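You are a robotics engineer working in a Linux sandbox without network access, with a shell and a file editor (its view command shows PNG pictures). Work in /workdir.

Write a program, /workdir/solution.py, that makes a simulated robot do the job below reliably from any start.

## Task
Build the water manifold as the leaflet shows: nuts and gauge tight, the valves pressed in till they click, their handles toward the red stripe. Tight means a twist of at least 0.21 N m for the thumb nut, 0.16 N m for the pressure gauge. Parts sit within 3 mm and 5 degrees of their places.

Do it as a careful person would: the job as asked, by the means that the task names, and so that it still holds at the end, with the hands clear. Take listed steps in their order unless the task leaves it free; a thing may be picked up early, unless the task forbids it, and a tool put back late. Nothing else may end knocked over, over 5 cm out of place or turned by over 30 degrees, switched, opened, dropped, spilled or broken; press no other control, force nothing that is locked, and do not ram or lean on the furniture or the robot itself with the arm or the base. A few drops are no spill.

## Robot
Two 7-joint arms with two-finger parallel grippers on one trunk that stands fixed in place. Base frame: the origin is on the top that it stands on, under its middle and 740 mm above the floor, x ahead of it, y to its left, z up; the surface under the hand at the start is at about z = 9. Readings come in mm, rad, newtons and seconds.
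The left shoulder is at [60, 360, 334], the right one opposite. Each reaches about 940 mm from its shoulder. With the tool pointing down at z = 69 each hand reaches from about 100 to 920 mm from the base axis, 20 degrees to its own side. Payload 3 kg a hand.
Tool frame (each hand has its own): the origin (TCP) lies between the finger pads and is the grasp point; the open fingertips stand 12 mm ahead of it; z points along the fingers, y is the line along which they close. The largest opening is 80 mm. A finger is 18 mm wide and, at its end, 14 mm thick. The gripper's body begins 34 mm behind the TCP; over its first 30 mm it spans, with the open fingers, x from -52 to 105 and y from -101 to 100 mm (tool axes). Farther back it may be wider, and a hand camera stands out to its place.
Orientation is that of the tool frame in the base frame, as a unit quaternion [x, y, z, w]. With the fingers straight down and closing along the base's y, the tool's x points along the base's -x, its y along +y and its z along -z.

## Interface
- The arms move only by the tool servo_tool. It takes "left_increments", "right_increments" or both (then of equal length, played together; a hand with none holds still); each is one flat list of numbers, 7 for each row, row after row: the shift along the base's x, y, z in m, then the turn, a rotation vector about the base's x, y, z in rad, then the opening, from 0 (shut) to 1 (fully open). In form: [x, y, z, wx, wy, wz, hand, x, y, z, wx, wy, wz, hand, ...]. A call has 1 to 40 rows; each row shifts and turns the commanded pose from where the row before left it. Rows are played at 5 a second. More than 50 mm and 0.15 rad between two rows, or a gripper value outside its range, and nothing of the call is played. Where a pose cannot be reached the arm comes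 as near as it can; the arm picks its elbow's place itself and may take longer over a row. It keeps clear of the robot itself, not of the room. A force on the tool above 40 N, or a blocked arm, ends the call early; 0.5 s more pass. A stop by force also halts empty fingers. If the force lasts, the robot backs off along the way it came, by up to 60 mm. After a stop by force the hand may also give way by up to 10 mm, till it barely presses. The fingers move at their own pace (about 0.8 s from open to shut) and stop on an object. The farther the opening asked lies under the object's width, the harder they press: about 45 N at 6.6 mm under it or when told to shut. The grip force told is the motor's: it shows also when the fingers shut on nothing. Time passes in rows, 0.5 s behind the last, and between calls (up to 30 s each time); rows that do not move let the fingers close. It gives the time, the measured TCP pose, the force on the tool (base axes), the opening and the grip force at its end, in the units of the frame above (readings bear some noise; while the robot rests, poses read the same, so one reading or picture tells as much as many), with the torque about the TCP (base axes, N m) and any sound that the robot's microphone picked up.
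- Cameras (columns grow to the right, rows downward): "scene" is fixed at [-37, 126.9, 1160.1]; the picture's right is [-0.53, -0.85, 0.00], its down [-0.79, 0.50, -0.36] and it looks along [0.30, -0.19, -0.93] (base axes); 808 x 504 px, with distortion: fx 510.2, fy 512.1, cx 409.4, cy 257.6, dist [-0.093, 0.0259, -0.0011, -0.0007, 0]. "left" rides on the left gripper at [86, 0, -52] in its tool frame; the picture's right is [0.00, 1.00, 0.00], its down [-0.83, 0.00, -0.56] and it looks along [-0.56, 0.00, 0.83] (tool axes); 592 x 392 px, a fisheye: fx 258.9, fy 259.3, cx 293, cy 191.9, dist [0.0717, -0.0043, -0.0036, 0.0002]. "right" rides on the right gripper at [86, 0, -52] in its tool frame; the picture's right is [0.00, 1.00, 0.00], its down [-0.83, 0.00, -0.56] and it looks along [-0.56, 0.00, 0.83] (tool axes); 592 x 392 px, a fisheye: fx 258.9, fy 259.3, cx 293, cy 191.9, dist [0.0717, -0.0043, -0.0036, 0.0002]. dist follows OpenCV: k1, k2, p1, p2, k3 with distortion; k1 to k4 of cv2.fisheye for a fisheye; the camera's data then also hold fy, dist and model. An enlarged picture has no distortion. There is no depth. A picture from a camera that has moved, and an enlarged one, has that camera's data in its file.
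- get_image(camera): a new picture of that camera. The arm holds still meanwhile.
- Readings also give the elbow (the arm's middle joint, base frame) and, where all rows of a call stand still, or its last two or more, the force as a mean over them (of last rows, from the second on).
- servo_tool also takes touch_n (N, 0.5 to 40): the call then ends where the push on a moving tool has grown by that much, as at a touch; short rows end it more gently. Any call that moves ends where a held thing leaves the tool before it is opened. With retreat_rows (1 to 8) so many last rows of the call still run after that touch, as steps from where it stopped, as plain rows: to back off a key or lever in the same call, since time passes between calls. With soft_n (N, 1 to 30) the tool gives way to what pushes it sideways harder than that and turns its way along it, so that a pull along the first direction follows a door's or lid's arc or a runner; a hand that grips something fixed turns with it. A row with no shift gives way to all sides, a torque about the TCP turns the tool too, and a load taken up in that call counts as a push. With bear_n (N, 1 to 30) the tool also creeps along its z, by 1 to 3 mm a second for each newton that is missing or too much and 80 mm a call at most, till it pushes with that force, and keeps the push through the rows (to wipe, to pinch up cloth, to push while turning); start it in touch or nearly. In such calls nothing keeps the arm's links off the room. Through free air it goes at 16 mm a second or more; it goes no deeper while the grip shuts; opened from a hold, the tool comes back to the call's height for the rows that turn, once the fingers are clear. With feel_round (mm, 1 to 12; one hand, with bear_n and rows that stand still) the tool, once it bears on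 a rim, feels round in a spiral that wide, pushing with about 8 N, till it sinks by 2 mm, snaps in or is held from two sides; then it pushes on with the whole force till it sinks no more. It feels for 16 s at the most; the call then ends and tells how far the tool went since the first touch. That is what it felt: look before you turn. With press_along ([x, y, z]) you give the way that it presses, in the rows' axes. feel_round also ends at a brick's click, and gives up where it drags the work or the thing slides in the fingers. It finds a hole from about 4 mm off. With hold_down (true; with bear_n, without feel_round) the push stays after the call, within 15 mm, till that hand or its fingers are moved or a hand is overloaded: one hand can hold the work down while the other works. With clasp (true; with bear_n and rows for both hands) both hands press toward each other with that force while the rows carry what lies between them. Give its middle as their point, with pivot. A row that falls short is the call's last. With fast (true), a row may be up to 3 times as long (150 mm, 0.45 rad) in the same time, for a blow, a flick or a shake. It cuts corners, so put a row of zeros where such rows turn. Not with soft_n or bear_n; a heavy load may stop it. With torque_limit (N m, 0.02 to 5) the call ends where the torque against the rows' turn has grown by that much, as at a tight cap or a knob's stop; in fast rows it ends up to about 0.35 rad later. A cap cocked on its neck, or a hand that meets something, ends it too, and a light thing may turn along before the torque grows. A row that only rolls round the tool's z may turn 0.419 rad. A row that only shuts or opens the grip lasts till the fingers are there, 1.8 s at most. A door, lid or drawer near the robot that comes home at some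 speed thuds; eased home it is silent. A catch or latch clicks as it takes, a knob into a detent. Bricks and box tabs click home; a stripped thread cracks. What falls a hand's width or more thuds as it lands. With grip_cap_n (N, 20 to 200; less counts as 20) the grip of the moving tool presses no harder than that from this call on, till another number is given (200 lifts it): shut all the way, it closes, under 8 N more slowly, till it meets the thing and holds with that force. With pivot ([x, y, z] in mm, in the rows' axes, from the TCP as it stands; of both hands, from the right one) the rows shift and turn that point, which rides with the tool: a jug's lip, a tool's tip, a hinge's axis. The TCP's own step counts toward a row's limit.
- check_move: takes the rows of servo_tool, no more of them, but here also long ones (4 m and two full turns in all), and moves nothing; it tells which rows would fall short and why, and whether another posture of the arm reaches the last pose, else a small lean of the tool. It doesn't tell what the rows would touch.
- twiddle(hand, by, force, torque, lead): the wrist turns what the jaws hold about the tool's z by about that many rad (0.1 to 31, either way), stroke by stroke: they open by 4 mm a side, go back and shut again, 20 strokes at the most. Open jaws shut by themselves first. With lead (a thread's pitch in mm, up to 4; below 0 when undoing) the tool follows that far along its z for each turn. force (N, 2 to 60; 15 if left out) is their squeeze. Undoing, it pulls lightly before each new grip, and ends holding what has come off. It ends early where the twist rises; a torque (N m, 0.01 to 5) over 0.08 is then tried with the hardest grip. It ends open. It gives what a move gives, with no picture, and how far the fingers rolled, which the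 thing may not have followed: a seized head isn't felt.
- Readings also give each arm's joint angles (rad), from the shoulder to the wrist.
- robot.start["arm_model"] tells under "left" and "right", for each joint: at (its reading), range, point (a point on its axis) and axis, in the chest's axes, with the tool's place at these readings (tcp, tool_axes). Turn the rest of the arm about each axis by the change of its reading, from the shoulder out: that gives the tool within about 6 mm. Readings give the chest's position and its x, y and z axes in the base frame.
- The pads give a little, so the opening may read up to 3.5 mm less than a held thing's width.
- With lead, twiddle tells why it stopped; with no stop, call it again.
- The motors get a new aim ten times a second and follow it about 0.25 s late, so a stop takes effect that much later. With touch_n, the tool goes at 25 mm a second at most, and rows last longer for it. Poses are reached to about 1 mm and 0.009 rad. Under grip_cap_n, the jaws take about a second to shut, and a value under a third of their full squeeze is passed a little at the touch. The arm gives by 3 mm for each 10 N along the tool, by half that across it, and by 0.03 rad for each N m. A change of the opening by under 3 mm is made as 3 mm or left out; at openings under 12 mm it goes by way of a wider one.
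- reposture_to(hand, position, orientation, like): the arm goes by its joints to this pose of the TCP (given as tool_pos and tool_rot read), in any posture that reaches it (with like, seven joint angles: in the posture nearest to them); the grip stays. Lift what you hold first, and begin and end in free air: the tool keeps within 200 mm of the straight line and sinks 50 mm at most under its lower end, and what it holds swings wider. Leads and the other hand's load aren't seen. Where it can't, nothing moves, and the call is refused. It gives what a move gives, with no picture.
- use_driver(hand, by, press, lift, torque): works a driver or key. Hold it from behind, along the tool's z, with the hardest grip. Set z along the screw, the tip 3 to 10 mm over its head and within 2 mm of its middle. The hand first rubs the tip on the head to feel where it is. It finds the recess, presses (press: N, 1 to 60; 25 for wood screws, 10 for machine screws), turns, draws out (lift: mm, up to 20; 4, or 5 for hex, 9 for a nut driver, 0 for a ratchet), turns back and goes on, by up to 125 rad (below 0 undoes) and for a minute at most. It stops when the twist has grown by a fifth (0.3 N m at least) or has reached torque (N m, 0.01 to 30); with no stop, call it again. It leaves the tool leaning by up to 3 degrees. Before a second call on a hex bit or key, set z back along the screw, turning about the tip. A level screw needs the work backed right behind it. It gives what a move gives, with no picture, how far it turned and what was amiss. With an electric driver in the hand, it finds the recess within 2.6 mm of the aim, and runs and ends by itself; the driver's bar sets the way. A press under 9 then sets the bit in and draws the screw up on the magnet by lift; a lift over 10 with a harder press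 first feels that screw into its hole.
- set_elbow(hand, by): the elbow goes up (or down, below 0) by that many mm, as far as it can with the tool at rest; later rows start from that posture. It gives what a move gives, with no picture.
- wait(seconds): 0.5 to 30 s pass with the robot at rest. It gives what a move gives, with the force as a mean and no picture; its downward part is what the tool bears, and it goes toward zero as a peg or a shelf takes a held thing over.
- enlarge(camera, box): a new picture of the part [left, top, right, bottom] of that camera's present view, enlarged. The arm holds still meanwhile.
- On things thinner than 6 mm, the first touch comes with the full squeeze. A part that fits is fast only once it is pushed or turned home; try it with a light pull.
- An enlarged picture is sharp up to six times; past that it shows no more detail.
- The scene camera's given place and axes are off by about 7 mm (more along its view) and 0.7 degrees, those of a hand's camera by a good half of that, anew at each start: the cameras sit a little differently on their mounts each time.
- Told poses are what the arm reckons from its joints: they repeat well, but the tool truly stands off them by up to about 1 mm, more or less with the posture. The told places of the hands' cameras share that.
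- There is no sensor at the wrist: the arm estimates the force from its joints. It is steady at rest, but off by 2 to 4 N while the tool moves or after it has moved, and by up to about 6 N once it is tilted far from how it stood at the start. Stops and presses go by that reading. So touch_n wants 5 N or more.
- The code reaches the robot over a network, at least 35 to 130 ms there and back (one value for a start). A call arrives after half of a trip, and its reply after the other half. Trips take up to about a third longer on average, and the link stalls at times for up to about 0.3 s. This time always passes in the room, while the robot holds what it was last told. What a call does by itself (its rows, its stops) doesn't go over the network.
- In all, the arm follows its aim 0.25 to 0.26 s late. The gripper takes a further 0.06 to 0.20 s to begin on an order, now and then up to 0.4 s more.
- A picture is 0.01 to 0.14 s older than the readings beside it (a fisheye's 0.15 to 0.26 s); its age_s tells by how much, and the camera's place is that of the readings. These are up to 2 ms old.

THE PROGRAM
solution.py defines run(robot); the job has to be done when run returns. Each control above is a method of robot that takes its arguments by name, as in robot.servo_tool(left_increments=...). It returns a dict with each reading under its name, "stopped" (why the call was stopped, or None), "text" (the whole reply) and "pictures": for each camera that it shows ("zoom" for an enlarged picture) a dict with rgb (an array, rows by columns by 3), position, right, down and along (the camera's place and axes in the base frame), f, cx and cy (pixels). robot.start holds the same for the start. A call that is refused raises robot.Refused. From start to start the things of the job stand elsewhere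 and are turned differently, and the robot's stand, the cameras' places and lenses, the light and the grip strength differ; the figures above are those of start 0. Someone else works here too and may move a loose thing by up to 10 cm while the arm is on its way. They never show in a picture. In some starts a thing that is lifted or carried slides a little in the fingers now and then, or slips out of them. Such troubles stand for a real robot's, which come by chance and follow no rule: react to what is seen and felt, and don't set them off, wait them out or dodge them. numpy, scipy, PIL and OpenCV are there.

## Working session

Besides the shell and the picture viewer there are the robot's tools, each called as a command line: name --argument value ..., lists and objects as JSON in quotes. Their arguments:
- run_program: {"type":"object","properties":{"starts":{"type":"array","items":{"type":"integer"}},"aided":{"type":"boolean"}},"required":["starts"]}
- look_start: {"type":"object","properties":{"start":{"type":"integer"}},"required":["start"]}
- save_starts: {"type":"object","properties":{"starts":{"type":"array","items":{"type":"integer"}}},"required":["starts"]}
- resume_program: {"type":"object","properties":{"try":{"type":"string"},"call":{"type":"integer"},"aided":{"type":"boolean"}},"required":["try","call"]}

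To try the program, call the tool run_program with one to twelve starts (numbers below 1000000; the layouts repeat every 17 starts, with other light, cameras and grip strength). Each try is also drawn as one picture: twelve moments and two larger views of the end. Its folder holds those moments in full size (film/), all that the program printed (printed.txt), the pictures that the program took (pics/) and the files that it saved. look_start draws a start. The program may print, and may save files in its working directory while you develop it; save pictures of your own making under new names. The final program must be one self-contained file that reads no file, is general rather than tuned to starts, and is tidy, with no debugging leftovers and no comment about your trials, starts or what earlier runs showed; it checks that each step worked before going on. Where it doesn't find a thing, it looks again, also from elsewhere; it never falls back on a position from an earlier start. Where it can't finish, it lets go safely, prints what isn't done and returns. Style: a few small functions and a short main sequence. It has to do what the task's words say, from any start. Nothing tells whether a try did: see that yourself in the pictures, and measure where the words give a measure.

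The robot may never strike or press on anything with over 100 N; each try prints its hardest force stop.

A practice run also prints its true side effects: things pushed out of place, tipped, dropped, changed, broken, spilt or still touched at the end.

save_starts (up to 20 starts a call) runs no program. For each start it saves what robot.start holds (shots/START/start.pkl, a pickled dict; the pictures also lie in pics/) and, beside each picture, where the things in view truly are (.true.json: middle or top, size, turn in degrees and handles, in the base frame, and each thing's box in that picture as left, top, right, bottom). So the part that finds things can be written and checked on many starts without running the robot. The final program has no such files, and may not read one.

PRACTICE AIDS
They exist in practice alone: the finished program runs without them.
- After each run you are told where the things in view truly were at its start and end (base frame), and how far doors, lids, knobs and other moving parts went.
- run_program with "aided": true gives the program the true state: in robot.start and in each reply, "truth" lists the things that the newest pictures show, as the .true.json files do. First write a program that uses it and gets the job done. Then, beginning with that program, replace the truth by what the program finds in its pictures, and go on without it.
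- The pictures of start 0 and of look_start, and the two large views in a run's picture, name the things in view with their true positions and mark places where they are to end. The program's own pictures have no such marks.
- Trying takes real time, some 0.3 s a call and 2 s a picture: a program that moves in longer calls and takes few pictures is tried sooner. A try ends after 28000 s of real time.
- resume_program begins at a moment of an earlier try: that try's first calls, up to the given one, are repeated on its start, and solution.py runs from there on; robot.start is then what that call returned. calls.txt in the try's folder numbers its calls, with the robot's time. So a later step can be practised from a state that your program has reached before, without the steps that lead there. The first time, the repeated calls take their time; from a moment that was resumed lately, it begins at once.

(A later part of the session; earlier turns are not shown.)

```bash
cd /workdir && cat src/plan.py src/move.py
```

```text
# ---------------------------------------------------------------- the parts and how they can be held

SPARE, TIGHT, BACK = 12, 6, 60


def pinches(point, closing, width, cost, depths=(0, 4, 8)):
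    """Grasps across a thing from all sides: the tool's pose in the thing's frame, the width and the cost."""
    first = -Z if abs(closing[2]) < 0.5 else np.cross(Y, closing)
    for y, angle, depth in itertools.product((closing, -closing), np.radians(np.arange(0, 360, 15)), depths):
        z = apply(spin(y, angle), first)
        yield pose(point - depth * z, np.array([np.cross(y, z), y, z]).T), width, cost + depth ** 2 / 50


def round_pinches(point, width, cost, depths=(0, 4, 8), step=30):
    for angle in np.radians(np.arange(0, 180, step)):
        yield from pinches(point, apply(spin(Z, angle), X), width, cost, depths)


class Kind(Looks):
    """A kind of part: how it looks, lies, is held and goes in."""

    def __init__(self, name, shape, step, ups, turns, grasps, lean):
        super().__init__(shape, step)
        self.name, self.ups, self.lean = name, ups, lean
        self.hover = shift(z=35 + 0.6 * self.radius)
        self.turns = np.array([spin(Z, 2 * np.pi * k / turns) for k in range(turns)])
        self.grasps, self.widths, self.costs = (np.array(column) for column in zip(*grasps))
        itself = [(shape, np.eye(4))]
        fits = (self.room_for(2, np.eye(4), itself) > 0) & (gaps(LENS, self.grasps, itself) > 0)
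        self.grasps, self.widths, self.costs = self.grasps[fits], self.widths[fits], self.costs[fits]

    def room_for(self, spare, T, things):
        """The room that a hand, opened by so much more than needed, has at each grasp of a part at T."""
        room = np.zeros(len(self.grasps))
        for width in set(self.widths):
            room[self.widths == width] = gaps(hand_shape(min(80, int(width) + spare), BACK), T @ self.grasps[self.widths == width], things, 12)
        return room

    def beside(self, hold, width):
        """The added cost of each grasp while the other hand has this hold; the wrists need a wider berth."""
        hand = hand_shape(width + SPARE, BACK)
        room = np.min([self.room_for(SPARE, np.eye(4), [(hand, hold)]), gaps(hand, self.grasps, [(hand[-1:], hold)]) - 28,
                       gaps(hand[-1:], self.grasps, [(hand, hold)]) - 28], 0)
        return np.where(room > 3, (12 - room) / 4, np.inf)

    @functools.cache
    def beside_grasp(self, k):
        return self.beside(self.grasps[k], int(self.widths[k]))


def bar_kind(colour):
    grasps = [grasp for y in (8, -20, 36, -50, 66) for grasp in pinches((0, y, 20), X, 29, (y - 8) ** 2 / 300, (0, 6, 11))]
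    grasps += [*pinches((0, 8, 15), Z, 30, 1, (2,)), *pinches((0, -52, 15), Z, 30, 5, (2,))]
    grasps += [grasp for way in (Z + X, Z - X) for grasp in pinches((0, 8, 15), unit(way), 41, 9, (2, 7))]
    grasps += [grasp for y in PORTS[1:] for grasp in round_pinches((0, y, 42.5), 28, 4, (0,))]
    return Kind(f"{colour} bar", bar_shape(colour), 8, [Z, X, -X], 1, grasps, 0.8)


def valve_kind(colour):
    grasps = [*round_pinches(Z * 4.5, 15, 0.5, step=15), *round_pinches(Z * 62, 22, 4, step=15), *pinches(Z * 33.4, Z, 67, 2),
              *pinches(Z * 44, Y, 23, 0), *pinches((6, 0, 44), X, 35, 1), *pinches((6, 0, 30), X, 35, 1)]
    grasps += [grasp for x in (-6, 6) for grasp in pinches((x, 0, 33.4), Z, 67, 3.5, (4, 8))]
    return Kind(f"{colour} valve", valve_shape(colour), 3.5, [Y, -Y, X, Z, -Z], 1, grasps, 0.28)


def strap_kind():
    """The strap is never held so that it points at the hand's camera."""
    grasps = [grasp for x in (0, -25, 25, -50, 50) for grasp in pinches((x, 0, 13), Y, 24, abs(x) / 40, (2, 5, 8))
              if abs(apply(grasp[0], LENS[0].points[0])[2] - 13) > 25]
    grasps += [grasp for x in (0, -42, 42) for grasp in pinches((x, 0, 13), Z, 8, 1, (2,))]
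    return Kind("strap", STRAP, 4.5, [Z, -Z, Y], 2, grasps, 0.8)


@functools.cache
def kinds():
    gauge = [*round_pinches(Z * 31, 50, 0, (0, 4, 12)), *round_pinches(Z * 8, 19, 1, (0, 4)), *pinches(Z * 21, Z, 42, 3, (0,))]
    nut = [*round_pinches(Z * 13, 31, 0, (2.5, 8)), *round_pinches(Z * -2, 17, 2, (0,))]
    return {kind.name: kind for kind in [
        bar_kind("red"), bar_kind("blue"), valve_kind("red"), valve_kind("blue"), strap_kind(),
        Kind("gauge", GAUGE, 4, [Z, -Z, X + Z], 12, gauge, 0.1), Kind("nut", NUT, 3, [Z, -Z, X], 12, nut, 0.1)]}


class Part:
    def __init__(self, kind, T=None):
        self.kind, self.T, self.step, self.missed = kind, T, None, []
        self.clicked = self.fast = False
        self.tries = self.doubts = 0

    @property
    def middle(self):
        return apply(self.T, self.kind.centre)


# ---------------------------------------------------------------- choosing grasps

HANDOVER = 4


def reach_costs(cell, arm, tools, aside, without=None):
    """Postures for tool poses shifted aside, and the cost of reaching those, the poses themselves, and drawing back."""
    if not len(tools):
        return np.zeros((0, 7)), np.zeros(0)
    q_aside, cost = arm.chain.solve(aside)
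    q, reached = arm.chain.follow(tools, q_aside, 16)
    cost += 16 * ~arm.chain.follow(tools @ shift(z=-BACK), q_aside, 8)[1]
    wrist = hand_shape(40)[-1:]
    room = np.minimum(cell.room(arm, q, wrist, without=without), cell.room(arm, q_aside, wrist, without=without))
    room = np.min([room, *(gaps(hand_shape(40), poses, [cell.other(arm).foot]) - 27 for poses in (aside, tools))], 0)
    return q_aside, np.where(reached & (room > 5), (cost + arm.chain.strain(q)) / 2 + 25 / room.clip(5), np.inf)


def placings(cell, arm, part, goals, holds, widths):
    """For each hold the cost of putting the part at its best goal, which goal that is, and the posture above it."""
    kind, tools = part.kind, goals[None] @ holds[:, None]
    room = np.array([gaps(hand_shape(int(width) + TIGHT, BACK), row, cell.things(part), 10) if -hold[2, 2] > math.cos(kind.lean)
                     else np.zeros(len(goals)) for row, hold, width in zip(tools, holds, widths)])
    cost, q = np.full(room.shape, np.inf), np.zeros((*room.shape, 7))
    q[room > 0.8], cost[room > 0.8] = reach_costs(cell, arm, tools[room > 0.8], kind.hover @ tools[room > 0.8], part)
    best = cost.argmin(1)
    return cost.min(1) + 20 * (1 + holds[:, 2, 2]), best, q[np.arange(len(holds)), best]


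def prospects(cell, part, goals):
    """For each arm what each grasp will cost till the part is at a goal, with one handover at most."""
    kind = part.kind
    direct = {arm: placings(cell, arm, part, goals, kind.grasps, kind.widths)[0] + kind.costs for arm in cell.arms}
    upright = np.flatnonzero(kind.grasps[:, 2, 2] < -0.99)
    return {arm: np.min([direct[arm]] + [kind.costs + HANDOVER + kind.beside_grasp(int(k)) + direct[cell.other(arm)][k]
                                         for k in upright if direct[cell.other(arm)][k] < np.inf], 0)
            for arm in cell.arms}


def pickings(cell, part, goals):
    """The ways to pick a part up that lead to a goal, best first: arm, grasp, opening and the posture before it."""
    kind, options, later = part.kind, [], prospects(cell, part, goals)
    wide, narrow = (kind.room_for(spare, part.T, cell.things(part)) for spare in (SPARE, TIGHT))
    ks = np.flatnonzero(narrow > 1)
    for arm in cell.arms:
        tools = part.T @ kind.grasps[ks]
        postures, costs = reach_costs(cell, arm, tools, tools @ shift(z=-BACK), part)
        costs += (3 - wide[ks]).clip(0, 5) + 3 * (1 + tools[:, 2, 2]) + cell.rng.random(len(ks)) * 3 * (part.tries - 1)
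        costs += sum(8 * (np.abs(tools - T) / [1, 1, 1, 60] < 0.2).all((1, 2)) for T in part.missed)
        for i in np.argsort(costs + np.minimum(later[arm][ks], 12))[:min(30, np.isfinite(costs).sum())]:
            k = int(ks[i])
            twice = kind.costs[k] + HANDOVER + np.min(kind.beside_grasp(k) + later[cell.other(arm)])
            opening = kind.widths[k] + (SPARE if wide[k] > min(2, narrow[k] - 0.5) else TIGHT)
            options.append((costs[i] + min(later[arm][k], twice), arm, k, opening, postures[i]))
    return [option[1:] for option in sorted(options, key=lambda option: option[0]) if option[0] < 60]


def draggings(cell, part):
    """The ways to slide a part to where more grasps reach it, best first: arm, shift and the posture over the part."""
    kind, things, options = part.kind, cell.things(part), []
    top = apply(part.T, kind.heart) * [1, 1, 0] + Z * apply(part.T, kind.corners)[:, 2].max()
    tools = np.array([pose(top) @ spin(Z, yaw) @ pose(turn=lean) @ DOWN @ shift(z=-12) for yaw in np.radians(np.arange(0, 360, 30))
                      for lean in np.array([0 * X, X, -X, Y, -Y, 2 * Y, -2 * Y]) * 0.3])
    starts = [(arm, *reach_costs(cell, arm, tools, shift(z=BACK) @ tools, part)) for arm in cell.arms]
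    for angle, length in itertools.product(np.radians(np.arange(0, 360, 20)), (40, 90, 180)):
        way = apply(spin(Z, angle), length * X)
        path = shifts(np.linspace(0, way, 10))
        room = gaps(kind.shape, path @ part.T, things[1:])
        rubs, (x, y, _) = room.min() < min(room[0] - 0.5, 4), part.middle + way
        if (length == 40 or not rubs) and x > 110 and abs(y - cell.plate.T[1, 3]) < 700:
            gain = np.sqrt((kind.room_for(SPARE, path[-1] @ part.T, things) > 2).mean()) * 60 - length / 40
            gain = gain / 4 + room.min() - 20 if rubs else gain
            clear = gaps(hand_shape(0, BACK), path[:, None] @ tools, things, 10).reshape(10, -1).min(0)
            for arm, postures, costs in starts:
                costs = costs + reach_costs(cell, arm, tools, path[-1] @ tools, part)[1] + 30 * (1 + tools[:, 2, 2])
                costs = np.where(clear > 3, costs - clear / 3 + 3 * cell.rng.random(len(tools)), np.inf)
                options.append((costs.min() - gain, arm, way, postures[costs.argmin()]))
    return [option[1:] for option in sorted(options, key=lambda option: option[0]) if option[0] < 60]


def meeting(cell, giver, grasp):
    """Where the giver should hold its part for the other hand to take a grasp: the cost and both postures."""
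    taker = cell.other(giver)
    poses = np.tile(np.eye(4), (3000, 1, 1))
    poses[:, :3, :3] = Rotation.random(3000, random_state=0).as_matrix()
    poses[:, :3, 3] = cell.rng.uniform((280, -170, 130), (470, 170, 270), (3000, 3)) - poses[:, :3, :3] @ giver.load.kind.centre
    ease = sum(((poses @ hold)[:, :3, 2] * unit(poses[:, :3, 3] - arm.chain.point[0] - 200 * Z)).sum(1)
               for arm, hold in ((giver, giver.hold), (taker, grasp)))
    poses = poses[np.argsort(-ease)[:120]]
    q_giver, cost = giver.chain.solve(poses @ giver.hold)
    q_taker, more = reach_costs(cell, taker, poses @ grasp, poses @ grasp @ shift(z=-BACK))
    room = np.minimum(cell.room(giver, q_giver), gaps(hand_shape(80, BACK), poses @ grasp, cell.things()))
    links = norm(giver.chain.links(q_giver)[:, :9, None] - taker.chain.links(q_taker)[:, None, :9], axis=3).min((1, 2))
    cost = np.where((room > BERTH) & (links > ARMS_APART + 50), cost + more + poses[:, 2, 3] / 100, np.inf)
    k = cost.argmin()
    return cost[k], q_giver[k], q_taker[k]


# ---------------------------------------------------------------- free moves

DOWN = spin(Y, np.pi)


class Cell:
    """The arms and what is known of the room."""

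    def __init__(self, robot):
        readings = dict(robot.start)
        self.arms = [Arm(robot, readings, name) for name in ("left", "right")]
        self.fixtures = [(TABLE, np.eye(4)), (POLE, np.eye(4)), (BALL, pose(readings["pictures"]["scene"]["position"]))]
        self.unseen = [([box(None, (100, 900), (-900, 1100), (0, 130)), box(None, (560, 900), (-900, 1100), (0, 255))],
                        np.eye(4)), (WALLS, shift(280, min(290, self.arms[1].T[1, 3] + 670)))]
        self.parts = []
        self.plate = None
        self.rng = np.random.default_rng(0)

    def other(self, arm):
        return self.arms[arm is self.arms[0]]

    def things(self, without=None):
        """All that stands still."""
        held = [arm.load for arm in self.arms]
        return (self.fixtures + [arm.foot for arm in self.arms]
                + [(p.kind.shape, p.T) for p in self.parts if p.T is not None and p not in [without, *held]])

    def look(self, arm, points=None):
        """A picture from a hand that knows where the robot itself is in it."""
        view = arm.picture(points)
        view.arm, view.tool, other = arm, view.told @ inv(arm.camera), self.other(arm)
        view.robot = ([(hand_shape(round(arm.gap))[:3], view.tool), (hand_shape(round(other.gap)), other.T)]
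                      + arm.body(arm.q)[1:8] + other.body(other.q)[1:])
        return view

    def room(self, arm, q, shape=None, without=None):
        """How much room the hand, its load and the links have in each posture, wherever the other arm is."""
        other, shape, things = self.other(arm), shape or arm.shape(SWAY), self.things(without) + self.unseen
        tools, links = arm.chain.tools(q), arm.chain.links(q)
        own = [(BALL, pose(arm.chain.point[1]))] + [(BALL, shifts(links[:, k])) for k in (2, 3, 4, 5)]
        return np.min([gaps(shape, tools, things + own, 100),
                       gaps(shape, tools, [other.foot, (BALL, pose(other.chain.point[1]))], 100) - 12,
                       arms_room(links, other.chain.point[1]),
                       links_room(links[:, 2:], [thing for thing in things if thing is not arm.foot])], 0)

    def between(self, arm, q, theirs):
        """The room between an arm in each posture and the other arm in the posture theirs."""
        hand, *balls = self.other(arm).body(theirs)
        shape, tools, links = arm.shape(), arm.chain.tools(q), arm.chain.links(q)
        return np.min([gaps(shape, tools, [hand], 100), gaps(shape, tools, balls, 100) - 12, links_room(links, [hand]) - 12,
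                       *(arms_room(links, T[:3, 3]) for _, T in balls[:9])], 0)

    def room_now(self, arm, q, shape=None):
        return np.minimum(self.room(arm, q, shape), self.between(arm, q, self.other(arm).q))


def arms_room(links, point):
    """The room between links and a point of the other arm; the distance that the robot keeps has a berth in it."""
    beyond = norm(links[:, :9] - point, axis=2).min(1) - ARMS_APART
    return 2 * beyond + BERTH * (beyond > 0)


def links_room(links, things):
    return np.min([solid.height(apply(inv(T), links)).max(2).min(1) for solids, T in things for solid in solids], 0) - LINK_RADIUS


def grow_way(cell, arm, ends, free):
    """Postures in short free steps from one end to the other: two trees grow toward each other till they meet."""
    trees, stride = [[[end]] for end in ends], np.array([.05, .05, .05, .05, .1, .1, .12])
    for turn in range(80):
        mine, theirs = trees[turn % 2], trees[1 - turn % 2]
        tips, others = np.array([way[-1] for way in mine]), np.array([way[-1] for way in theirs])
        closest = np.argsort(norm((others[:, None] - tips) / stride, axis=2).min(1))[:3]
        aims = ends[0] + cell.rng.random((24, 1)) * (ends[1] - ends[0]) + cell.rng.normal(size=(24, 7)) * (0.4 + turn / 60)
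        aims = np.vstack([others[closest], others[-4:], aims.clip(arm.chain.low, arm.chain.high)])
        nearest = norm((aims[:, None] - tips) / stride, axis=2).argmin(1)
        shares = np.arange(1, 13)[:, None] / np.abs((aims - tips[nearest]) / stride).max(1).clip(1)
        lines = tips[nearest] + shares.clip(0, 1)[..., None] * (aims - tips[nearest])
        for k, count in enumerate(free(lines.reshape(-1, 7)).reshape(12, -1).cumprod(0).sum(0)):
            if count and k < len(closest) and shares[count - 1, k] >= 1:
                return (mine[nearest[k]] + theirs[closest[k]][::-1])[::1 - 2 * (turn % 2)]
            if count:
                mine.append(mine[nearest[k]] + [lines[count - 1, k]])
    arm.chain.shunned.append(ends[1])
    raise NoWay(f"the {arm.name} arm has no free way")


def swing_to(cell, arm, goal):
    """Bring an arm to a posture by straight moves of its joints that touch nothing."""
    def free(q):
        away = np.abs(q[:, None] - ends)[..., :4].max(2)
        return ((cell.room_now(arm, q) > (rooms - 3 + 50 * away).min(1).clip(None, BERTH))
                & (arm.chain.tools(q)[:, 2, 3] > lowest - 20) & ((arm.chain.doubtful(q) == 0) | (away.min(1) < 0.25)))

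    def straight(a, b):
        q = np.linspace(a, b, int(np.abs(b - a).max() / 0.04) + 3)
        places = arm.chain.tools(q)[:, :3, 3]
        return (places[:, 2].min() > places[[0, -1], 2].min() - 35
                and norm(places - np.linspace(*places[[0, -1]], len(q)), axis=1).max() < (50 if arm.load else 170)
                and free(q).all())

    ends = np.array([arm.q, goal])
    rooms, lowest = cell.room_now(arm, ends), arm.chain.tools(ends)[:, 2, 3].min()
    if cell.room_now(arm, ends, arm.shape(0.1))[1] < 1 or arm.chain.doubtful(goal) == np.inf:
        raise NoWay(f"the {arm.name} arm has no room there")
    way = list(ends) if straight(*ends) else grow_way(cell, arm, ends, free)
    while len(way) > 1:
        way = way[next((k for k in range(len(way) - 1, 1, -1) if straight(way[0], way[k])), 1):]
        arm.swing(way[0])


def first_that_works(action, options):
    """Carry out the action with the first of the options with which it works; that option."""
    for option in options:
        with contextlib.suppress(NoWay):
            action(*option)
            return option
    raise NoWay("no way was found")


def park(cell, arm, theirs):
    """Fold an arm up, out of the way of the postures that the other is going to pass; that one first leaves its shoulder free."""
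    other, folds = cell.other(arm), [(-0.5, 0, 2.4), (-0.9, 0, 2.4), (-0.8, 0, 2.0), (-0.35, 1.2, 1.8), (-0.35, -1.2, 1.8)]
    q = np.array([[a, lean, twist, bend, 0, np.pi - lean - bend, roll] for a in np.radians(np.arange(-90, 91, 10))
                  for lean, twist, bend in folds for roll in (-1.5, 0) if abs(a + twist) < 1.6])
    rooms = np.array([cell.between(arm, q, posture) for posture in theirs])
    aside = norm(arm.chain.tools(q)[:, None, :2, 3] - other.chain.links(theirs[-1][None])[..., :2], axis=2).min(1)
    q = q[np.argsort(np.abs(q - arm.q).sum(1) + 100 / rooms.clip(10).min(0) + 300 / rooms[-1].clip(1) + (350 - aside).clip(0) / 70)]
    if np.abs(q[0] - arm.q).max() > 0.1:
        if arms_room(other.chain.links(other.q[None]), arm.chain.point[1]) < 200:
            with contextlib.suppress(NoWay):
                swing_to(cell, other, other.q - (0.25, 0.1, 0, 0, 0, 0, 0))
        first_that_works(swing_to, [(cell, arm, posture) for posture in q[cell.room_now(arm, q) > 10][:4]])


def travel(cell, arm, q):
    """Bring an arm to a posture through free air; the other arm makes way."""
    other, swept = cell.other(arm), np.linspace(arm.q, q, 6)[1:]
    if (cell.between(arm, swept, other.q) < [35, 35, 35, 35, 70]).any():
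        with contextlib.suppress(NoWay):
            park(cell, other, swept)
    swing_to(cell, arm, q)


def viewpoints(cell, arm, target, distance, leans):
    """Tool poses and postures that look at a point, the direction of each look, and its cost."""
    sight = apply(arm.camera, [0, -0.12 * distance, distance])
    tools = np.array([pose(target) @ spin(Z, yaw) @ spin(Y, 0.48 - lean) @ DOWN @ pose(-sight)
                      for lean in leans for yaw in np.radians(np.arange(0, 360, 30) + cell.rng.uniform(0, 30))])
    q, strain = arm.chain.solve(tools)
    ways = unit((tools @ arm.camera)[:, :3, 3] - target)
    hidden = first_hit(cell.things(), target + 50 * ways, ways)[0] < distance
    cost = strain + 0.3 * np.abs(q - arm.q).max(1) + 10 * hidden + np.where(cell.room(arm, q) < BERTH, np.inf, 0)
    return tools, q, ways, cost


def go_look(cell, arms, target, distance, leans, extra=lambda tools, ways: 0):
    """Bring the best placed of the arms to where its camera looks at a point; that arm."""
    options = []
    for arm, farther in itertools.product(arms, (0, 130)):
        tools, q, ways, cost = viewpoints(cell, arm, np.array(target, float), distance + farther, leans)
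        options += zip(cost + extra(tools, ways) + farther / 20, itertools.repeat(arm), q)
    options.sort(key=lambda option: option[0])
    _, arm, _ = first_that_works(travel, [(cell, arm, q) for cost, arm, q in options[:8] if cost < 40])
    arm.rest()
    return arm
```

```bash
cd /workdir && cat lg.sh rg.sh build.sh devlog.py torq.py; grep HOLDS runs/034_start*/log.txt | cut -c1-150
```

```text
#!/bin/bash
# lg.sh start [all]
d=$(ls -d /workdir/runs/${R:-*}_start$1 | tail -1); echo $d
if [ "$2" = all ]; then cat $d/log.txt; else grep -v " repost  .*gap [0-9.]* $\| get_im \| enlarg \|servo_ .*gap [0-9.]* $" $d/log.txt; fi | sed 's/the force on the tool changed by.*/TOUCH/; s/  */ /g' | cut -c1-${W:-220}
#!/bin/bash
# rg.sh RUN START from to  : log lines of these calls
R=$1 W=${W:-190} /workdir/lg.sh $2 all | awk -v a=$3 -v b=$4 '$1 ~ /^[0-9]+$/ {n=$1+0} n>=a && n<=b' | head -${N:-70}
#!/bin/bash
# usage: build.sh [extra dev files]
cd /workdir
for f in geom shapes view see kin arm move find plan work main; do [ -f src/$f.py ] && cat src/$f.py; done > solution.py
for f in $([ $# -gt 0 ] && echo devlog.py) "$@"; do cat $f >> solution.py; done
python3 -c "import ast;ast.parse(open('/workdir/solution.py').read())"


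# ==== dev
import pickle,time,os
np.set_printoptions(precision=2,suppress=True,linewidth=200)
_LOG=open('log.txt','w'); _N=[0]; _T0=time.time(); _VIEWS=[]; _TR=[]
def note(*a):
    print('  #',*a,file=_LOG,flush=True)
_call=Arm.call
def _logged(self,control,**k):
    try: r=_call(self,control,**k)
    except Trouble as e:
        print('REFUSED',self.name,e,file=_LOG,flush=True); raise
    _N[0]+=1
    if control=='check_move':
        if 'short' in r['text']: print('CHECK',r['text'][:150],file=_LOG,flush=True)
    elif control not in('wait',):
        extra={a:b for a,b in k.items() if 'increments' not in a and a not in('position','orientation','like','hand','camera')}
        inc=k.get(self.name+'_increments')
        known=('time_s','left_','right_','chest','left ','right ','stops so far','truth')
        txt=' | '.join(l[:230] for l in r['text'].split('\n') if l and not l.startswith(known)) if control not in('get_image','enlarge') else len(_VIEWS)
        print(_N[0],'%.0fs/%.0f'%(self.readings['time_s'],time.time()-_T0),self.name[0].upper(),control[:6],extra or '',('d=%s'%(np.array(inc[:3])*len(inc)/7*1000)) if inc else '',self.T[:3,3],'F',self.read('contact_force'),'gap',self.gap,txt,file=_LOG,flush=True)
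    return r
Arm.call=_logged
_look=Cell.look
def _look2(self,arm,points=None):
    v=_look(self,arm,points); pic=list(arm.readings['pictures'].values())[0]
    _VIEWS.append(1)
    tr=arm.readings.get('truth'); _TR[:]=[tr]+_TR[:8]
    pickle.dump(dict(truth=tr,pic=pic,h=arm.name,mount=arm.mount,tool=v.tool,gap=arm.gap,q=[a.q for a in self.arms],gaps=[a.gap for a in self.arms],hold=arm.hold if arm.load else None,load=arm.load and arm.load.kind.name,
       plate=self.plate and self.plate.T,parts=[(p.kind.name,p.T,bool(p.step)) for p in self.parts]),open('v%03d.pkl'%(len(_VIEWS)-1),'wb'))
    return v
Cell.look=_look2
def save(cell,name):
    ix=lambda p:None if p is None else cell.parts.index(p)
    S=dict(n=_N[0],plate=cell.plate.T,fix=[T for _,T in cell.fixtures[-2:]],parts=[(p.kind.name,p.T,bool(p.step)) for p in cell.parts],arms=[(a.mount,a.opening,ix(a.load),a.hold,a.camera) for a in cell.arms],start={k:v for k,v in cell.start.items()} if name=='s0' else None)
    pickle.dump(S,open(name+'.pkl','wb')); print('SAVED',name,'call',_N[0],file=_LOG,flush=True)
def restore(robot,path):
    S=pickle.load(open(path,'rb')); S['start']=pickle.load(open(os.path.dirname(path)+'/s0.pkl','rb'))['start']; now=robot.start; _N[0]=S['n']
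    class R:
        start=S['start']
        def __getattr__(s,k): return getattr(robot,k)
    cell=Cell(R()); cell.start=S['start']; cell.arms[0].readings.update(now)
    cell.plate=Part(Looks(PLATE,6),S['plate']); cell.unseen.clear()
    cell.fixtures+=[(PLATE,cell.plate.T),(WALLS,cell.plate.T),(BLOCK,S['fix'][0]),(LEAFLET,S['fix'][1])]
    for n,T,pl in S['parts']:
        cell.parts.append(Part(kinds()[n],T)); cell.parts[-1].step=pl
    for a,(m,o,l,h,c) in zip(cell.arms,S['arms']): a.mount,a.opening,a.load,a.hold=m,o,None if l is None else cell.parts[l],h
    return cell
def truth(cell,word):
    for t in cell.arms[0].readings.get('truth') or []:
        if word in str(t.get('name')): note('TRUTH',{k:v for k,v in t.items() if k not in ('box','boxes')})

_NAMES={'red bar':'hot water manifold','blue bar':'cold water manifold','red valve':'hot outlet valve','blue valve':'cold outlet valve','nut':'thumb nut','gauge':'pressure gauge','strap':'clamp strap'}
def err(cell,kind,T):
    c=apply(T,kind.centre); best=None
    for tr in _TR:
        ts=[t for t in tr or [] if t['name']==_NAMES[kind.name]]
        if ts:
            t=min(ts,key=lambda t:np.linalg.norm(c-t['centre']))
            if best is None or np.linalg.norm(c-t['centre'])<np.linalg.norm(c-best['centre'])-30: best=t
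    if best is None: return ''
    return 'ERR %s tilt %.0f/%s'%(np.round(c-best['centre'],1),np.degrees(np.arccos(np.clip(T[2,2],-1,1))),best.get('tilt'))
def final(cell):
        r=cell.arms[0].call('get_image',camera='scene'); tr=r.get('truth') or []
        for t in tr: note('END',t['name'],apply(inv(cell.plate.T),t['centre']).round(1),t['yaw'],t.get('tilt'))
_SW=[]; _swing=Arm.swing; _ARMS=[]
_cinit=Cell.__init__
def _cinit2(self,robot):
    _cinit(self,robot); _ARMS[:]=self.arms
Cell.__init__=_cinit2
def _swing2(self,q):
    o=_ARMS[self is _ARMS[0]]
    d=dict(arm=self.name,q0=self.q,q1=np.array(q),oq=o.q,gap=self.gap,ogap=o.gap,load=self.load and self.load.kind.name,hold=self.hold if self.load else None,n=_N[0],ok=False)
    try:
        r=_swing(self,q); d['ok']=r is not False; d['q2']=self.q; return r
    finally:
        _SW.append(d)
        with open('swings.pkl','ab') as f: pickle.dump(d,f)
Arm.swing=_swing2
def which(robot,run='022'):
    import glob
    for p in sorted(glob.glob(f'/workdir/runs/{run}_start*/s0.pkl')):
        S=pickle.load(open(p,'rb'))
        if np.allclose(S['start']['left_tool_pos'],robot.start['left_tool_pos']) and np.allclose(S['start']['right_tool_pos'],robot.start['right_tool_pos']): return p

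def _wrap(f):
    def g(arm,seated):
        ok=f(arm,seated); o=arm.opening; arm.opening=0
        arm.play((0,0,0),(0,0,0),3,grip_cap_n=20); t=[]
        for i in range(20): arm.rest(); t.append(arm.read('torque')[2])
        note('HOLDS','%.2f'%(np.ptp(t)/2),np.sort(t)[::3])
        arm.opening=o; arm.play((0,0,0),(0,0,0),3,grip_cap_n=200)
        return ok
    return g
for _s in STEPS:
    if _s.name=='nut': _s.fasten=_wrap(_s.fasten)
runs/034_start101/log.txt:  # HOLDS 0.07 [-0.2  -0.16 -0.15 -0.13 -0.12 -0.1  -0.07]
runs/034_start101/log.txt:  # HOLDS 0.07 [-0.22 -0.19 -0.14 -0.12 -0.11 -0.09 -0.07]
runs/034_start101/log.txt:  # HOLDS 0.12 [-0.07 -0.01  0.03  0.05  0.1   0.16  0.18]
runs/034_start103/log.txt:  # HOLDS 0.13 [0.02 0.08 0.11 0.16 0.21 0.22 0.28]
runs/034_start103/log.txt:  # HOLDS 0.13 [0.   0.05 0.11 0.14 0.17 0.23 0.23]
runs/034_start105/log.txt:  # HOLDS 0.04 [-0.03 -0.01 -0.01  0.    0.02  0.03  0.05]
runs/034_start105/log.txt:  # HOLDS 0.05 [-0.05 -0.03 -0.01  0.    0.01  0.02  0.03]
runs/034_start107/log.txt:  # HOLDS 0.08 [0.12 0.15 0.19 0.2  0.21 0.22 0.26]
runs/034_start107/log.txt:  # HOLDS 0.15 [-0.29 -0.23 -0.17 -0.15 -0.09 -0.03  0.  ]
runs/034_start110/log.txt:  # HOLDS 0.15 [-0.16 -0.14 -0.12 -0.11 -0.01  0.02  0.08]
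runs/034_start110/log.txt:  # HOLDS 0.21 [-0.22 -0.18 -0.1   0.02  0.05  0.09  0.18]
runs/034_start111/log.txt:  # HOLDS 0.28 [-0.3  -0.22 -0.05  0.02  0.2   0.22  0.24]
runs/034_start111/log.txt:  # HOLDS 0.17 [-0.02  0.05  0.14  0.17  0.21  0.23  0.26]
runs/034_start113/log.txt:  # HOLDS 0.33 [-0.34 -0.22 -0.16  0.    0.04  0.2   0.32]
runs/034_start113/log.txt:  # HOLDS 0.12 [-0.33 -0.28 -0.22 -0.21 -0.18 -0.15 -0.13]
runs/034_start114/log.txt:  # HOLDS 0.30 [-0.29 -0.22 -0.19 -0.03  0.13  0.23  0.32]
runs/034_start114/log.txt:  # HOLDS 0.19 [-0.23 -0.2  -0.08 -0.03  0.07  0.08  0.15]
runs/034_start114/log.txt:  # HOLDS 0.18 [-0.13 -0.11 -0.08 -0.02  0.04  0.14  0.21]
runs/034_start114/log.txt:  # HOLDS 0.15 [-0.14 -0.09 -0.06 -0.03 -0.01  0.11  0.13]
runs/034_start94/log.txt:  # HOLDS 0.26 [-0.11 -0.09  0.09  0.1   0.13  0.26  0.39]
runs/034_start94/log.txt:  # HOLDS 0.10 [0.14 0.18 0.23 0.25 0.3  0.31 0.33]
runs/034_start94/log.txt:  # HOLDS 0.14 [0.15 0.19 0.23 0.3  0.33 0.35 0.39]
runs/034_start98/log.txt:  # HOLDS 0.15 [-0.01  0.04  0.07  0.11  0.18  0.23  0.28]
runs/034_start98/log.txt:  # HOLDS 0.07 [-0.04 -0.01  0.03  0.04  0.05  0.07  0.09]
runs/034_start99/log.txt:  # HOLDS 0.15 [-0.02  0.05  0.14  0.16  0.23  0.24  0.29]
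runs/034_start99/log.txt:  # HOLDS 0.10 [-0.06 -0.03  0.    0.03  0.08  0.12  0.13]
runs/034_start99/log.txt:  # HOLDS 0.10 [0.05 0.11 0.13 0.13 0.16 0.19 0.22]
runs/034_start99/log.txt:  # HOLDS 0.14 [-0.17 -0.12 -0.07 -0.05 -0.01  0.04  0.08]
```

```bash
cd /workdir && cat src/arm.py; grep -B12 -A3 HOLDS runs/034_start105/log.txt | sed 's/  */ /g' | cut -c1-420
```

```text
# ---------------------------------------------------------------- the arms

LINK_RADIUS, ARMS_APART, BERTH, SWAY = 68, 200, 25, 0.5
BALL = [Solid(None, LINK_RADIUS * 1.12 * unit(np.array(list(itertools.product((-1, 0, 1), repeat=3)))))]


class Trouble(Exception):
    """A step did not work."""


class NoWay(Trouble):
    """An arm does not get to where it should."""


class Arm:
    """One arm with its gripper and its camera."""

    def __init__(self, robot, readings, name):
        self.robot, self.readings, self.name = robot, readings, name
        chest = pose(readings["chest position"], np.array(readings["chest axes"]).T)
        self.chain = Chain(readings["arm_model"][name], chest)
        self.foot = (FOOT, shift(*self.chain.point[0, :2]))
        self.lens = View(readings["pictures"][name])
        self.camera = inv(self.T) @ self.lens.told
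        self.mount = np.eye(4)
        self.opening = self.gap
        self.load, self.hold, self.width, self.sure = None, None, 0, False

    def read(self, what):
        return np.array(self.readings[f"{self.name}_{what}"], float)

    @property
    def T(self):
        return pose(self.read("tool_pos"), Rotation.from_quat(self.read("tool_rot")).as_matrix())

    @property
    def q(self):
        return self.read("joint angles")

    @property
    def gap(self):
        return float(self.read("finger_gap"))

    def shape(self, sway=0.0):
        """The hand and what it holds, which may tip by so much between the fingers, in the tool frame."""
        load = [Solid(None, np.vstack([apply(spin(Y, tip) @ inv(self.hold), self.load.kind.corners) for tip in (-sway, 0, sway)]))
                ] if self.load else []
        return hand_shape(round(self.gap)) + load

    def body(self, q):
        """The whole arm in a posture, as things."""
        return [(self.shape(), self.chain.tools(q[None])[0])] + [(BALL, pose(p)) for p in self.chain.links(q[None])[0]]

    def call(self, control, **arguments):
        try:
            reply = getattr(self.robot, control)(**arguments)
        except self.robot.Refused as refusal:
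            raise NoWay(f"{control} was refused: {refusal}") from None
        self.readings.update(reply)
        if self.load and (sounds := re.findall("heard: (snap|click|pop)", reply["text"])):
            self.load.clicked = sounds[-1] != "pop"
        if self.load and "left the tool" in (reply["stopped"] or ""):
            raise Trouble(f"the {self.load.kind.name} has slipped out")
        return reply

    def play(self, step, turn, count, control="servo_tool", **guards):
        row = [*np.divide(step, 1000), *turn, min(self.opening / 80, 1)]
        return self.call(control, **{f"{self.name}_increments": [float(v) for v in row] * count}, **guards)

    def check_reach(self, step):
        """See that the tool can be shifted by so much."""
        text = self.play(step, (0, 0, 0), 1, "check_move")["text"]
        if any(float(short) > 3 for short in re.findall(r"short by ([\d.]+) mm", text)):
            raise NoWay(f"the {self.name} arm does not reach so far")

    def rest(self, seconds=0.5):
        return self.call("wait", seconds=seconds)

    def grip(self, opening):
        self.opening = opening
        return self.play((0, 0, 0), (0, 0, 0), 3)

    def slide(self, goal, pace=5.0, **guards):
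        """Move the tool straight to a pose, pace mm a row; the reply tells of a stop."""
        step, turn = (goal - self.T)[:3, 3], rotvec(goal @ inv(self.T))
        count = int(min(40, max(norm(step) / pace, norm(turn) * 100 / pace) + 1))
        return self.play(step / count, turn / count, count, **guards)

    def swing(self, q):
        """Move by the joints to the posture q; with a load, in halves where the whole way is refused."""
        goal = self.chain.tools(q[None])[0]
        try:
            reply = self.call("reposture_to", hand=self.name, position=goal[:3, 3].tolist(), like=q.tolist(),
                              orientation=Rotation.from_matrix(goal[:3, :3]).as_quat().tolist())
        except NoWay:
            if self.load and np.abs(q - self.q).max() > 0.3:
                self.swing((self.q + q) / 2)
                return self.swing(q)
            self.chain.shunned.append(q)
            raise
        if reply["stopped"]:
            self.sure = False
            self.slide(shift(z=50) @ self.T, touch_n=12)
        if reply["stopped"] or apart(self.T, goal)[0] > 8:
            raise NoWay(f"the {self.name} arm stopped on its way: {reply['stopped']}")

    def picture(self, points=None):
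        """A picture from the hand, enlarged on the points if some are given."""
        if points is None:
            return View(self.call("get_image", camera=self.name)["pictures"][self.name], self.mount)
        pixels = self.lens.project(points, self.T @ self.camera @ self.mount)
        size = np.array(self.lens.rgb.shape[1::-1])
        middle = np.clip((pixels.min(0) + pixels.max(0)) / 2, 30, size - 30)
        half = np.clip(np.ptp(pixels, axis=0) / 2 + 12, 45, 170)
        frame = np.concatenate([np.maximum(middle - half, 0), np.minimum(middle + half, size)])
        return View(self.call("enlarge", camera=self.name, box=[int(v) for v in frame])["pictures"]["zoom"], self.mount)
246 493s/998 R servo_ {'touch_n': 9} d=[0. 0. 6.] [290.1 194.8 86.5] F [-1.6 1.7 0. ] gap 30.4 stopped in row 11 (right hand): the force on the tool changed by as much as was asked; the commanded pose now lies on the row's line, as far along as the tool got
 # pull stopped in row 11 (right hand): the force on the tool changed by as much as was asked; the commanded pose now lies on the row's line, as far along as the tool got [-0.1 0. 0. ]
247 494s/1000 R servo_ {'touch_n': 6} d=[0.1 0. 0. ] [290.2 194.8 86.5] F [-2.8 4. -1.2] gap 30.4 
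248 495s/1002 R servo_ d=[0. 0. 0.] [291.4 194.7 86.4] F [-1.4 0.4 0.6] gap 39.5 
249 496s/1002 R servo_ {'touch_n': 8} d=[-0.63 -0.71 0. ] [290.6 194. 86.1] F [-1.7 0.9 0.5] gap 39.5 
250 558s/1084 R twiddl {'by': 28.0, 'lead': 1.35, 'torque': 0.33} [290.6 194.7 84.3] F [-1.4 -0.7 1.3] gap 47.9 fingers rolled: 16.406 | strokes: 6
 # left [-0.51 0.73 5.46]
251 622s/1168 R twiddl {'by': 24.589486679798398, 'lead': 1.35, 'torque': 0.33} [290.4 194.6 81. ] F [-2. -0.9 1.2] gap 47.9 fingers rolled: 15.708 | strokes: 6
 # left [-0.71 0.63 2.16]
252 678s/1248 R twiddl {'by': 9.73948667979841, 'lead': 1.35, 'torque': 0.33} [291.9 195.1 79.5] F [1. 0.7 1.4] gap 47.1 fingers rolled: 4.677 | strokes: 7 | stopped: the twist at the wrist rose to the torque asked for
 # left [0.79 1.13 0.66]
253 680s/1252 R servo_ {'grip_cap_n': 20} d=[0. 0. 0.] [291.9 195.1 79.5] F [ 0.7 -1.4 3.4] gap 31.2 
 # HOLDS 0.04 [-0.03 -0.01 -0.01 0. 0.02 0.03 0.05]
274 704s/1303 R servo_ {'grip_cap_n': 200} d=[0. 0. 0.] [291.9 195.1 79.5] F [0.9 0.6 1.4] gap 39.1 
275 706s/1303 R servo_ d=[0. 0. 0.] [291.9 195.1 79.5] F [1. 0.6 1.1] gap 39.1 
276 707s/1305 R servo_ d=[-0.49 0.06 60. ] [290.9 194.3 138.6] F [-1. 1. -0.7] gap 39.1 
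--
312 777s/1402 L servo_ {'touch_n': 9} d=[0. 0. 6.] [290.1 -75.3 86.6] F [-0.2 2. 0.7] gap 31.2 stopped in row 9 (left hand): the force on the tool changed by as much as was asked; the commanded pose now lies on the row's line, as far along as the tool got
 # pull stopped in row 9 (left hand): the force on the tool changed by as much as was asked; the commanded pose now lies on the row's line, as far along as the tool got [0. 0. 0.]
313 778s/1403 L servo_ {'touch_n': 6} d=[0. 0. 0.] [290.1 -75.3 86.6] F [0. 1.5 1.1] gap 31.2 
314 779s/1404 L servo_ d=[0. 0. 0.] [290.1 -75.3 86.6] F [0.2 1.7 1.6] gap 39.1 
315 780s/1405 L servo_ {'touch_n': 8} d=[0.05 0.11 0. ] [290. -75.4 86.4] F [-1.4 1.8 1.6] gap 39.1 
316 842s/1470 L twiddl {'by': 28.0, 'lead': 1.35, 'torque': 0.33} [290.3 -74.5 83.6] F [-0.4 1.2 2.3] gap 48.6 fingers rolled: 16.406 | strokes: 6
 # left [ 0.27 -0.3 4.36]
317 905s/1541 L twiddl {'by': 19.608488821089637, 'lead': 1.35, 'torque': 0.33} [290.1 -74.6 82. ] F [-0.8 1.2 1.5] gap 48.6 fingers rolled: 15.708 | strokes: 6
 # left [ 0.07 -0.4 2.76]
318 940s/1595 L twiddl {'by': 12.408488821089662, 'lead': 1.35, 'torque': 0.33} [290.2 -74.9 80.7] F [0.4 1.9 0.4] gap 48.6 fingers rolled: 3.211 | strokes: 4 | stopped: the twist at the wrist rose to the torque asked for
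 # left [ 0.17 -0.7 1.46]
319 942s/1599 L servo_ {'grip_cap_n': 20} d=[0. 0. 0.] [290.2 -74.9 80.7] F [0.5 2.9 1.7] gap 30.8 
 # HOLDS 0.05 [-0.05 -0.03 -0.01 0. 0.01 0.02 0.03]
340 966s/1673 L servo_ {'grip_cap_n': 200} d=[0. 0. 0.] [290.2 -74.9 80.3] F [0.4 1.9 0.3] gap 39.5 
341 968s/1674 L servo_ d=[0. 0. 0.] [290.2 -74.9 80.3] F [0.4 1.9 0.3] gap 39.5 
342 970s/1676 L servo_ d=[-0.59 -0.08 60. ] [289.7 -74.1 140.1] F [-1.5 1.2 0.6] gap 39.5 
```

```bash
cd /workdir && grep -h "sits nut\|sits gauge" runs/034_start*/log.txt | sed 's/  */ /g' | cut -c1-150; ls runs/033_start97 runs/032_start97; sed 's/  */ /g' runs/033_start97/log.txt | cut -c1-200 | head -60
```

```text
 # sits nut [ 0.46 -0.07 -0.15] [-0.03 -0.05 1.04] q 0.68 ERR [ 0.2 -0.3 -0.1] tilt 0/0
 # sits nut [-0.38 -0.78 -0.31] [ 0.07 -0.03 -2.7 ] q 0.65 ERR [ 0.1 -1. -0.3] tilt 0/0
 # sits nut [-0.11 -0.34 0.68] [ 0.05 -0.09 1.38] q 0.69 ERR [ 0.4 -0.5 0.7] tilt 0/0
 # sits gauge [ 0.27 0.68 -0.72] [ 0.35 -0.21 -2.94] q 0.71 ERR [-0.2 0.5 -0.6] tilt 0/0
 # sits gauge [-0.18 0.5 -0.82] [ 0.2 -0.14 -4.01] q 0.57 ERR [-0.6 0.4 -0.7] tilt 0/0
 # sits gauge [-0.19 0.49 -0.72] [ 0.14 -0.21 -4.04] q 0.56 ERR [-0.6 0.4 -0.6] tilt 0/0
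 # sits gauge [ 0.18 0.53 -0.82] [ 0.04 -0.03 -24.14] q 0.61 ERR [-0.2 0.4 -0.7] tilt 0/0
 # sits gauge [-0.1 0.36 -0.47] [ 0.09 -0.16 2.19] q 0.56 ERR [-0.5 0.3 -0.3] tilt 0/0
 # sits nut [ 0.2 0.06 -0.28] [ 0.12 -0.05 -2.37] q 0.73 ERR [ 0.3 -0.5 0.3] tilt 0/0
 # sits nut [-0.04 -0.51 0.29] [-0. -0.05 1.58] q 0.71 ERR [-0.1 -1.1 0.8] tilt 0/0
 # sits gauge [ 0.37 -0.17 -1.92] [-0.19 -0.26 -4.46] q 0.57 ERR [ 0.6 -0.1 -1.2] tilt 1/0
 # sits gauge [ 0.36 0.22 -0.77] [ 0.18 -0.24 12.6 ] q 0.72 ERR [ 0.6 0.2 -0.1] tilt 0/0
 # sits gauge [ 0.18 0.15 -0.33] [ 0.14 -0.55 -2.09] q 0.65 ERR [0.3 0.1 0.4] tilt 0/0
 # sits nut [-0.44 0.03 -0.58] [-0.02 -0.01 0.69] q 0.70 ERR [ 0.1 -0.2 -0.4] tilt 0/0
 # sits nut [-0.59 -0.23 -0.21] [ 0.08 -0.08 1.95] q 0.75 ERR [-0.2 -0.5 -0.1] tilt 0/0
 # sits gauge [ 0.06 -0.3 1.33] [ 0.28 0.32 -0.46] q 0.71 ERR [-0.1 -0.3 0.2] tilt 1/0
 # sits nut [-0.49 0.22 0.21] [-0.1 0.05 0.29] q 0.66 ERR [-0.1 -0.5 0.4] tilt 0/0
 # sits nut [1.12 1.2 0.16] [ 0.04 -0.05 1.17] q 0.72 ERR [0.5 0.4 0.7] tilt 0/0
 # sits gauge [ 0.23 0.2 -1.52] [-0.28 0.22 3.52] q 0.58 ERR [-0.6 -0.8 -1. ] tilt 1/0
 # sits gauge [-0.05 0.27 -0.91] [ -0.33 0.46 -14.85] q 0.59 ERR [-0.7 -0.6 -0.4] tilt 1/0
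 # sits gauge [ 0.14 0.28 -1.25] [-0.37 0.41 4.78] q 0.57 ERR [-0.6 -0.7 -0.8] tilt 1/0
 # sits gauge [ 0.07 0.36 -0.77] [-0.33 0.29 3.5 ] q 0.57 ERR [-0.7 -0.6 -0.3] tilt 1/0
 # sits nut [-0.07 -0.03 -0.52] [-0.08 -0. 1.07] q 0.71 ERR [-0. -0.3 -0.2] tilt 0/0
 # sits nut [ 0.14 0.05 -1.46] [-0.05 -0.07 -1.94] q 0.86 ERR [-0.1 -0.2 -1.3] tilt 0/0
 # sits gauge [0.24 0.48 0.07] [ 0.25 -0.15 0.41] q 0.70 ERR [ 0.1 -0.2 -0.2] tilt 1/0
 # sits nut [ 0.08 -0.71 -1.09] [ 0.01 -0.08 0.83] q 0.78 ERR [ 0.2 0.3 -0.7] tilt 0/0
 # sits nut [-0.01 -0.49 0.3 ] [ 0.03 -0.07 0.3 ] q 0.80 ERR [-0.1 0.6 0.3] tilt 0/0
 # sits gauge [-0.57 0.09 -0.94] [ 0.12 -0.29 4.71] q 0.74 ERR [ 0. 0.8 -0.2] tilt 0/0
 # sits gauge [-0.87 0. -0.59] [ 0.22 -0.06 15.53] q 0.68 ERR [-0.2 0.8 0.1] tilt 1/0
 # sits gauge [-0.55 0.07 -0.63] [ 0.06 -0.17 10.41] q 0.71 ERR [0.1 0.9 0.1] tilt 1/0
 # sits gauge [-0.69 0.48 -0.77] [ 0.26 -0.08 0.86] q 0.68 ERR [-0. 1.2 -0. ] tilt 1/0
 # sits nut [ 0.53 -0.51 -1.3 ] [-0.03 -0.04 -0.23] q 0.71 ERR [-0.5 -0.4 -0.8] tilt 0/0
 # sits nut [-0.25 -0.11 -0.55] [ 0.04 -0.11 1.01] q 0.82 ERR [-0.4 -0.1 -0.2] tilt 0/0
 # sits gauge [-0.84 -0.87 -0.1 ] [-0.44 -0.01 6.02] q 0.56 ERR [-0.1 0. -1. ] tilt 2/0
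 # sits gauge [-0.68 -0.64 0.73] [ 0.08 -0.7 1.79] q 0.67 ERR [-0.2 0. -0.2] tilt 1/0
 # sits nut [ 0.36 -0.7 -0.19] [ 0.03 -0.11 2.75] q 0.75 ERR [0.1 0.1 0.4] tilt 0/0
 # sits nut [ 0.71 -0.35 0.14] [-0.06 0.04 -0.64] q 0.65 ERR [0.5 0.5 0.7] tilt 0/0
 # sits nut [-0.21 -0.8 0.06] [ 0.05 0.05 -3.69] q 0.77 ERR [-0.1 0. 0.4] tilt 0/0
 # sits nut [-0.28 -0.66 -0.22] [-0.03 0.05 0.81] q 0.83 ERR [-0.1 0.2 0.1] tilt 0/0
 # sits gauge [ 0.31 -0.13 -2.39] [-0.21 -0.2 -4.28] q 0.58 ERR [-0.2 1.2 -1.9] tilt 0/0
 # sits gauge [ 0.03 -0.23 -0.48] [ 0.06 -0.25 2.45] q 0.67 ERR [-0.5 1. -0. ] tilt 0/0
 # sits nut [-0.53 -0.86 -0.61] [-0.12 -0.09 0.34] q 0.72 ERR [-0.3 -0.4 -0.2] tilt 0/0
 # sits nut [-0.4 -0.23 -0.06] [ 0.01 -0.01 2.87] q 0.71 ERR [-0.6 0.2 -0.1] tilt 0/0
 # sits nut [-0.12 -0.22 -0.38] [ 0.13 -0.01 -0.36] q 0.69 ERR [-0.3 0.2 -0.4] tilt 0/0
 # sits gauge [ 0.32 -0.16 -0.86] [-0.26 0.12 3.08] q 0.51 ERR [-0.3 0.6 -0.1] tilt 1/0
 # sits gauge [ 0.85 0.45 -0.98] [ 0.38 -0.26 0.37] q 0.65 ERR [ 0.1 0.9 -0.2] tilt 0/0
 # sits nut [-0.26 0.14 -0.24] [ 0.09 -0.07 0.79] q 0.73 ERR [-0.2 0.4 -0.2] tilt 0/0
 # sits nut [-0.66 -0.52 -0.82] [ 0.06 0.06 -0.04] q 0.69 ERR [ 0.2 -0.2 -0.9] tilt 0/0
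 # sits gauge [ 1.05 0.22 -1.99] [-0.37 -0.03 0.46] q 0.52 ERR [ 1.1 -0.1 -2.7] tilt 0/0
 # sits nut [ 0.13 -0.1 -0.75] [-0.06 -0.01 -3.25] q 0.54 ERR [-0.1 0.6 -0.7] tilt 0/0
 # sits nut [ 0.05 -0.12 -0.72] [-0.1 -0.01 -3.11] q 0.56 ERR [-0.2 0.6 -0.6] tilt 0/0
 # sits nut [-0.04 -0.2 -0.89] [-0.04 -0.07 1.71] q 0.56 ERR [-0.3 0.5 -0.8] tilt 0/0
 # sits nut [-0.68 -0.25 -0.51] [ 0.16 0.14 -0.66] q 0.59 ERR [-0.1 0.4 -0.9] tilt 0/0
 # sits gauge [-2.15 -0.2 -0.53] [-0.59 0.33 -1.41] q 0.64 ERR [-0.6 0.5 -1.6] tilt 0/0
runs/032_start97:
calls.txt
film
film.png
pics
printed.txt
solution.py

runs/033_start97:
calls.txt
film
film.png
pics
printed.txt
solution.pysed: can't read runs/033_start97/log.txt: No such file or directory
```

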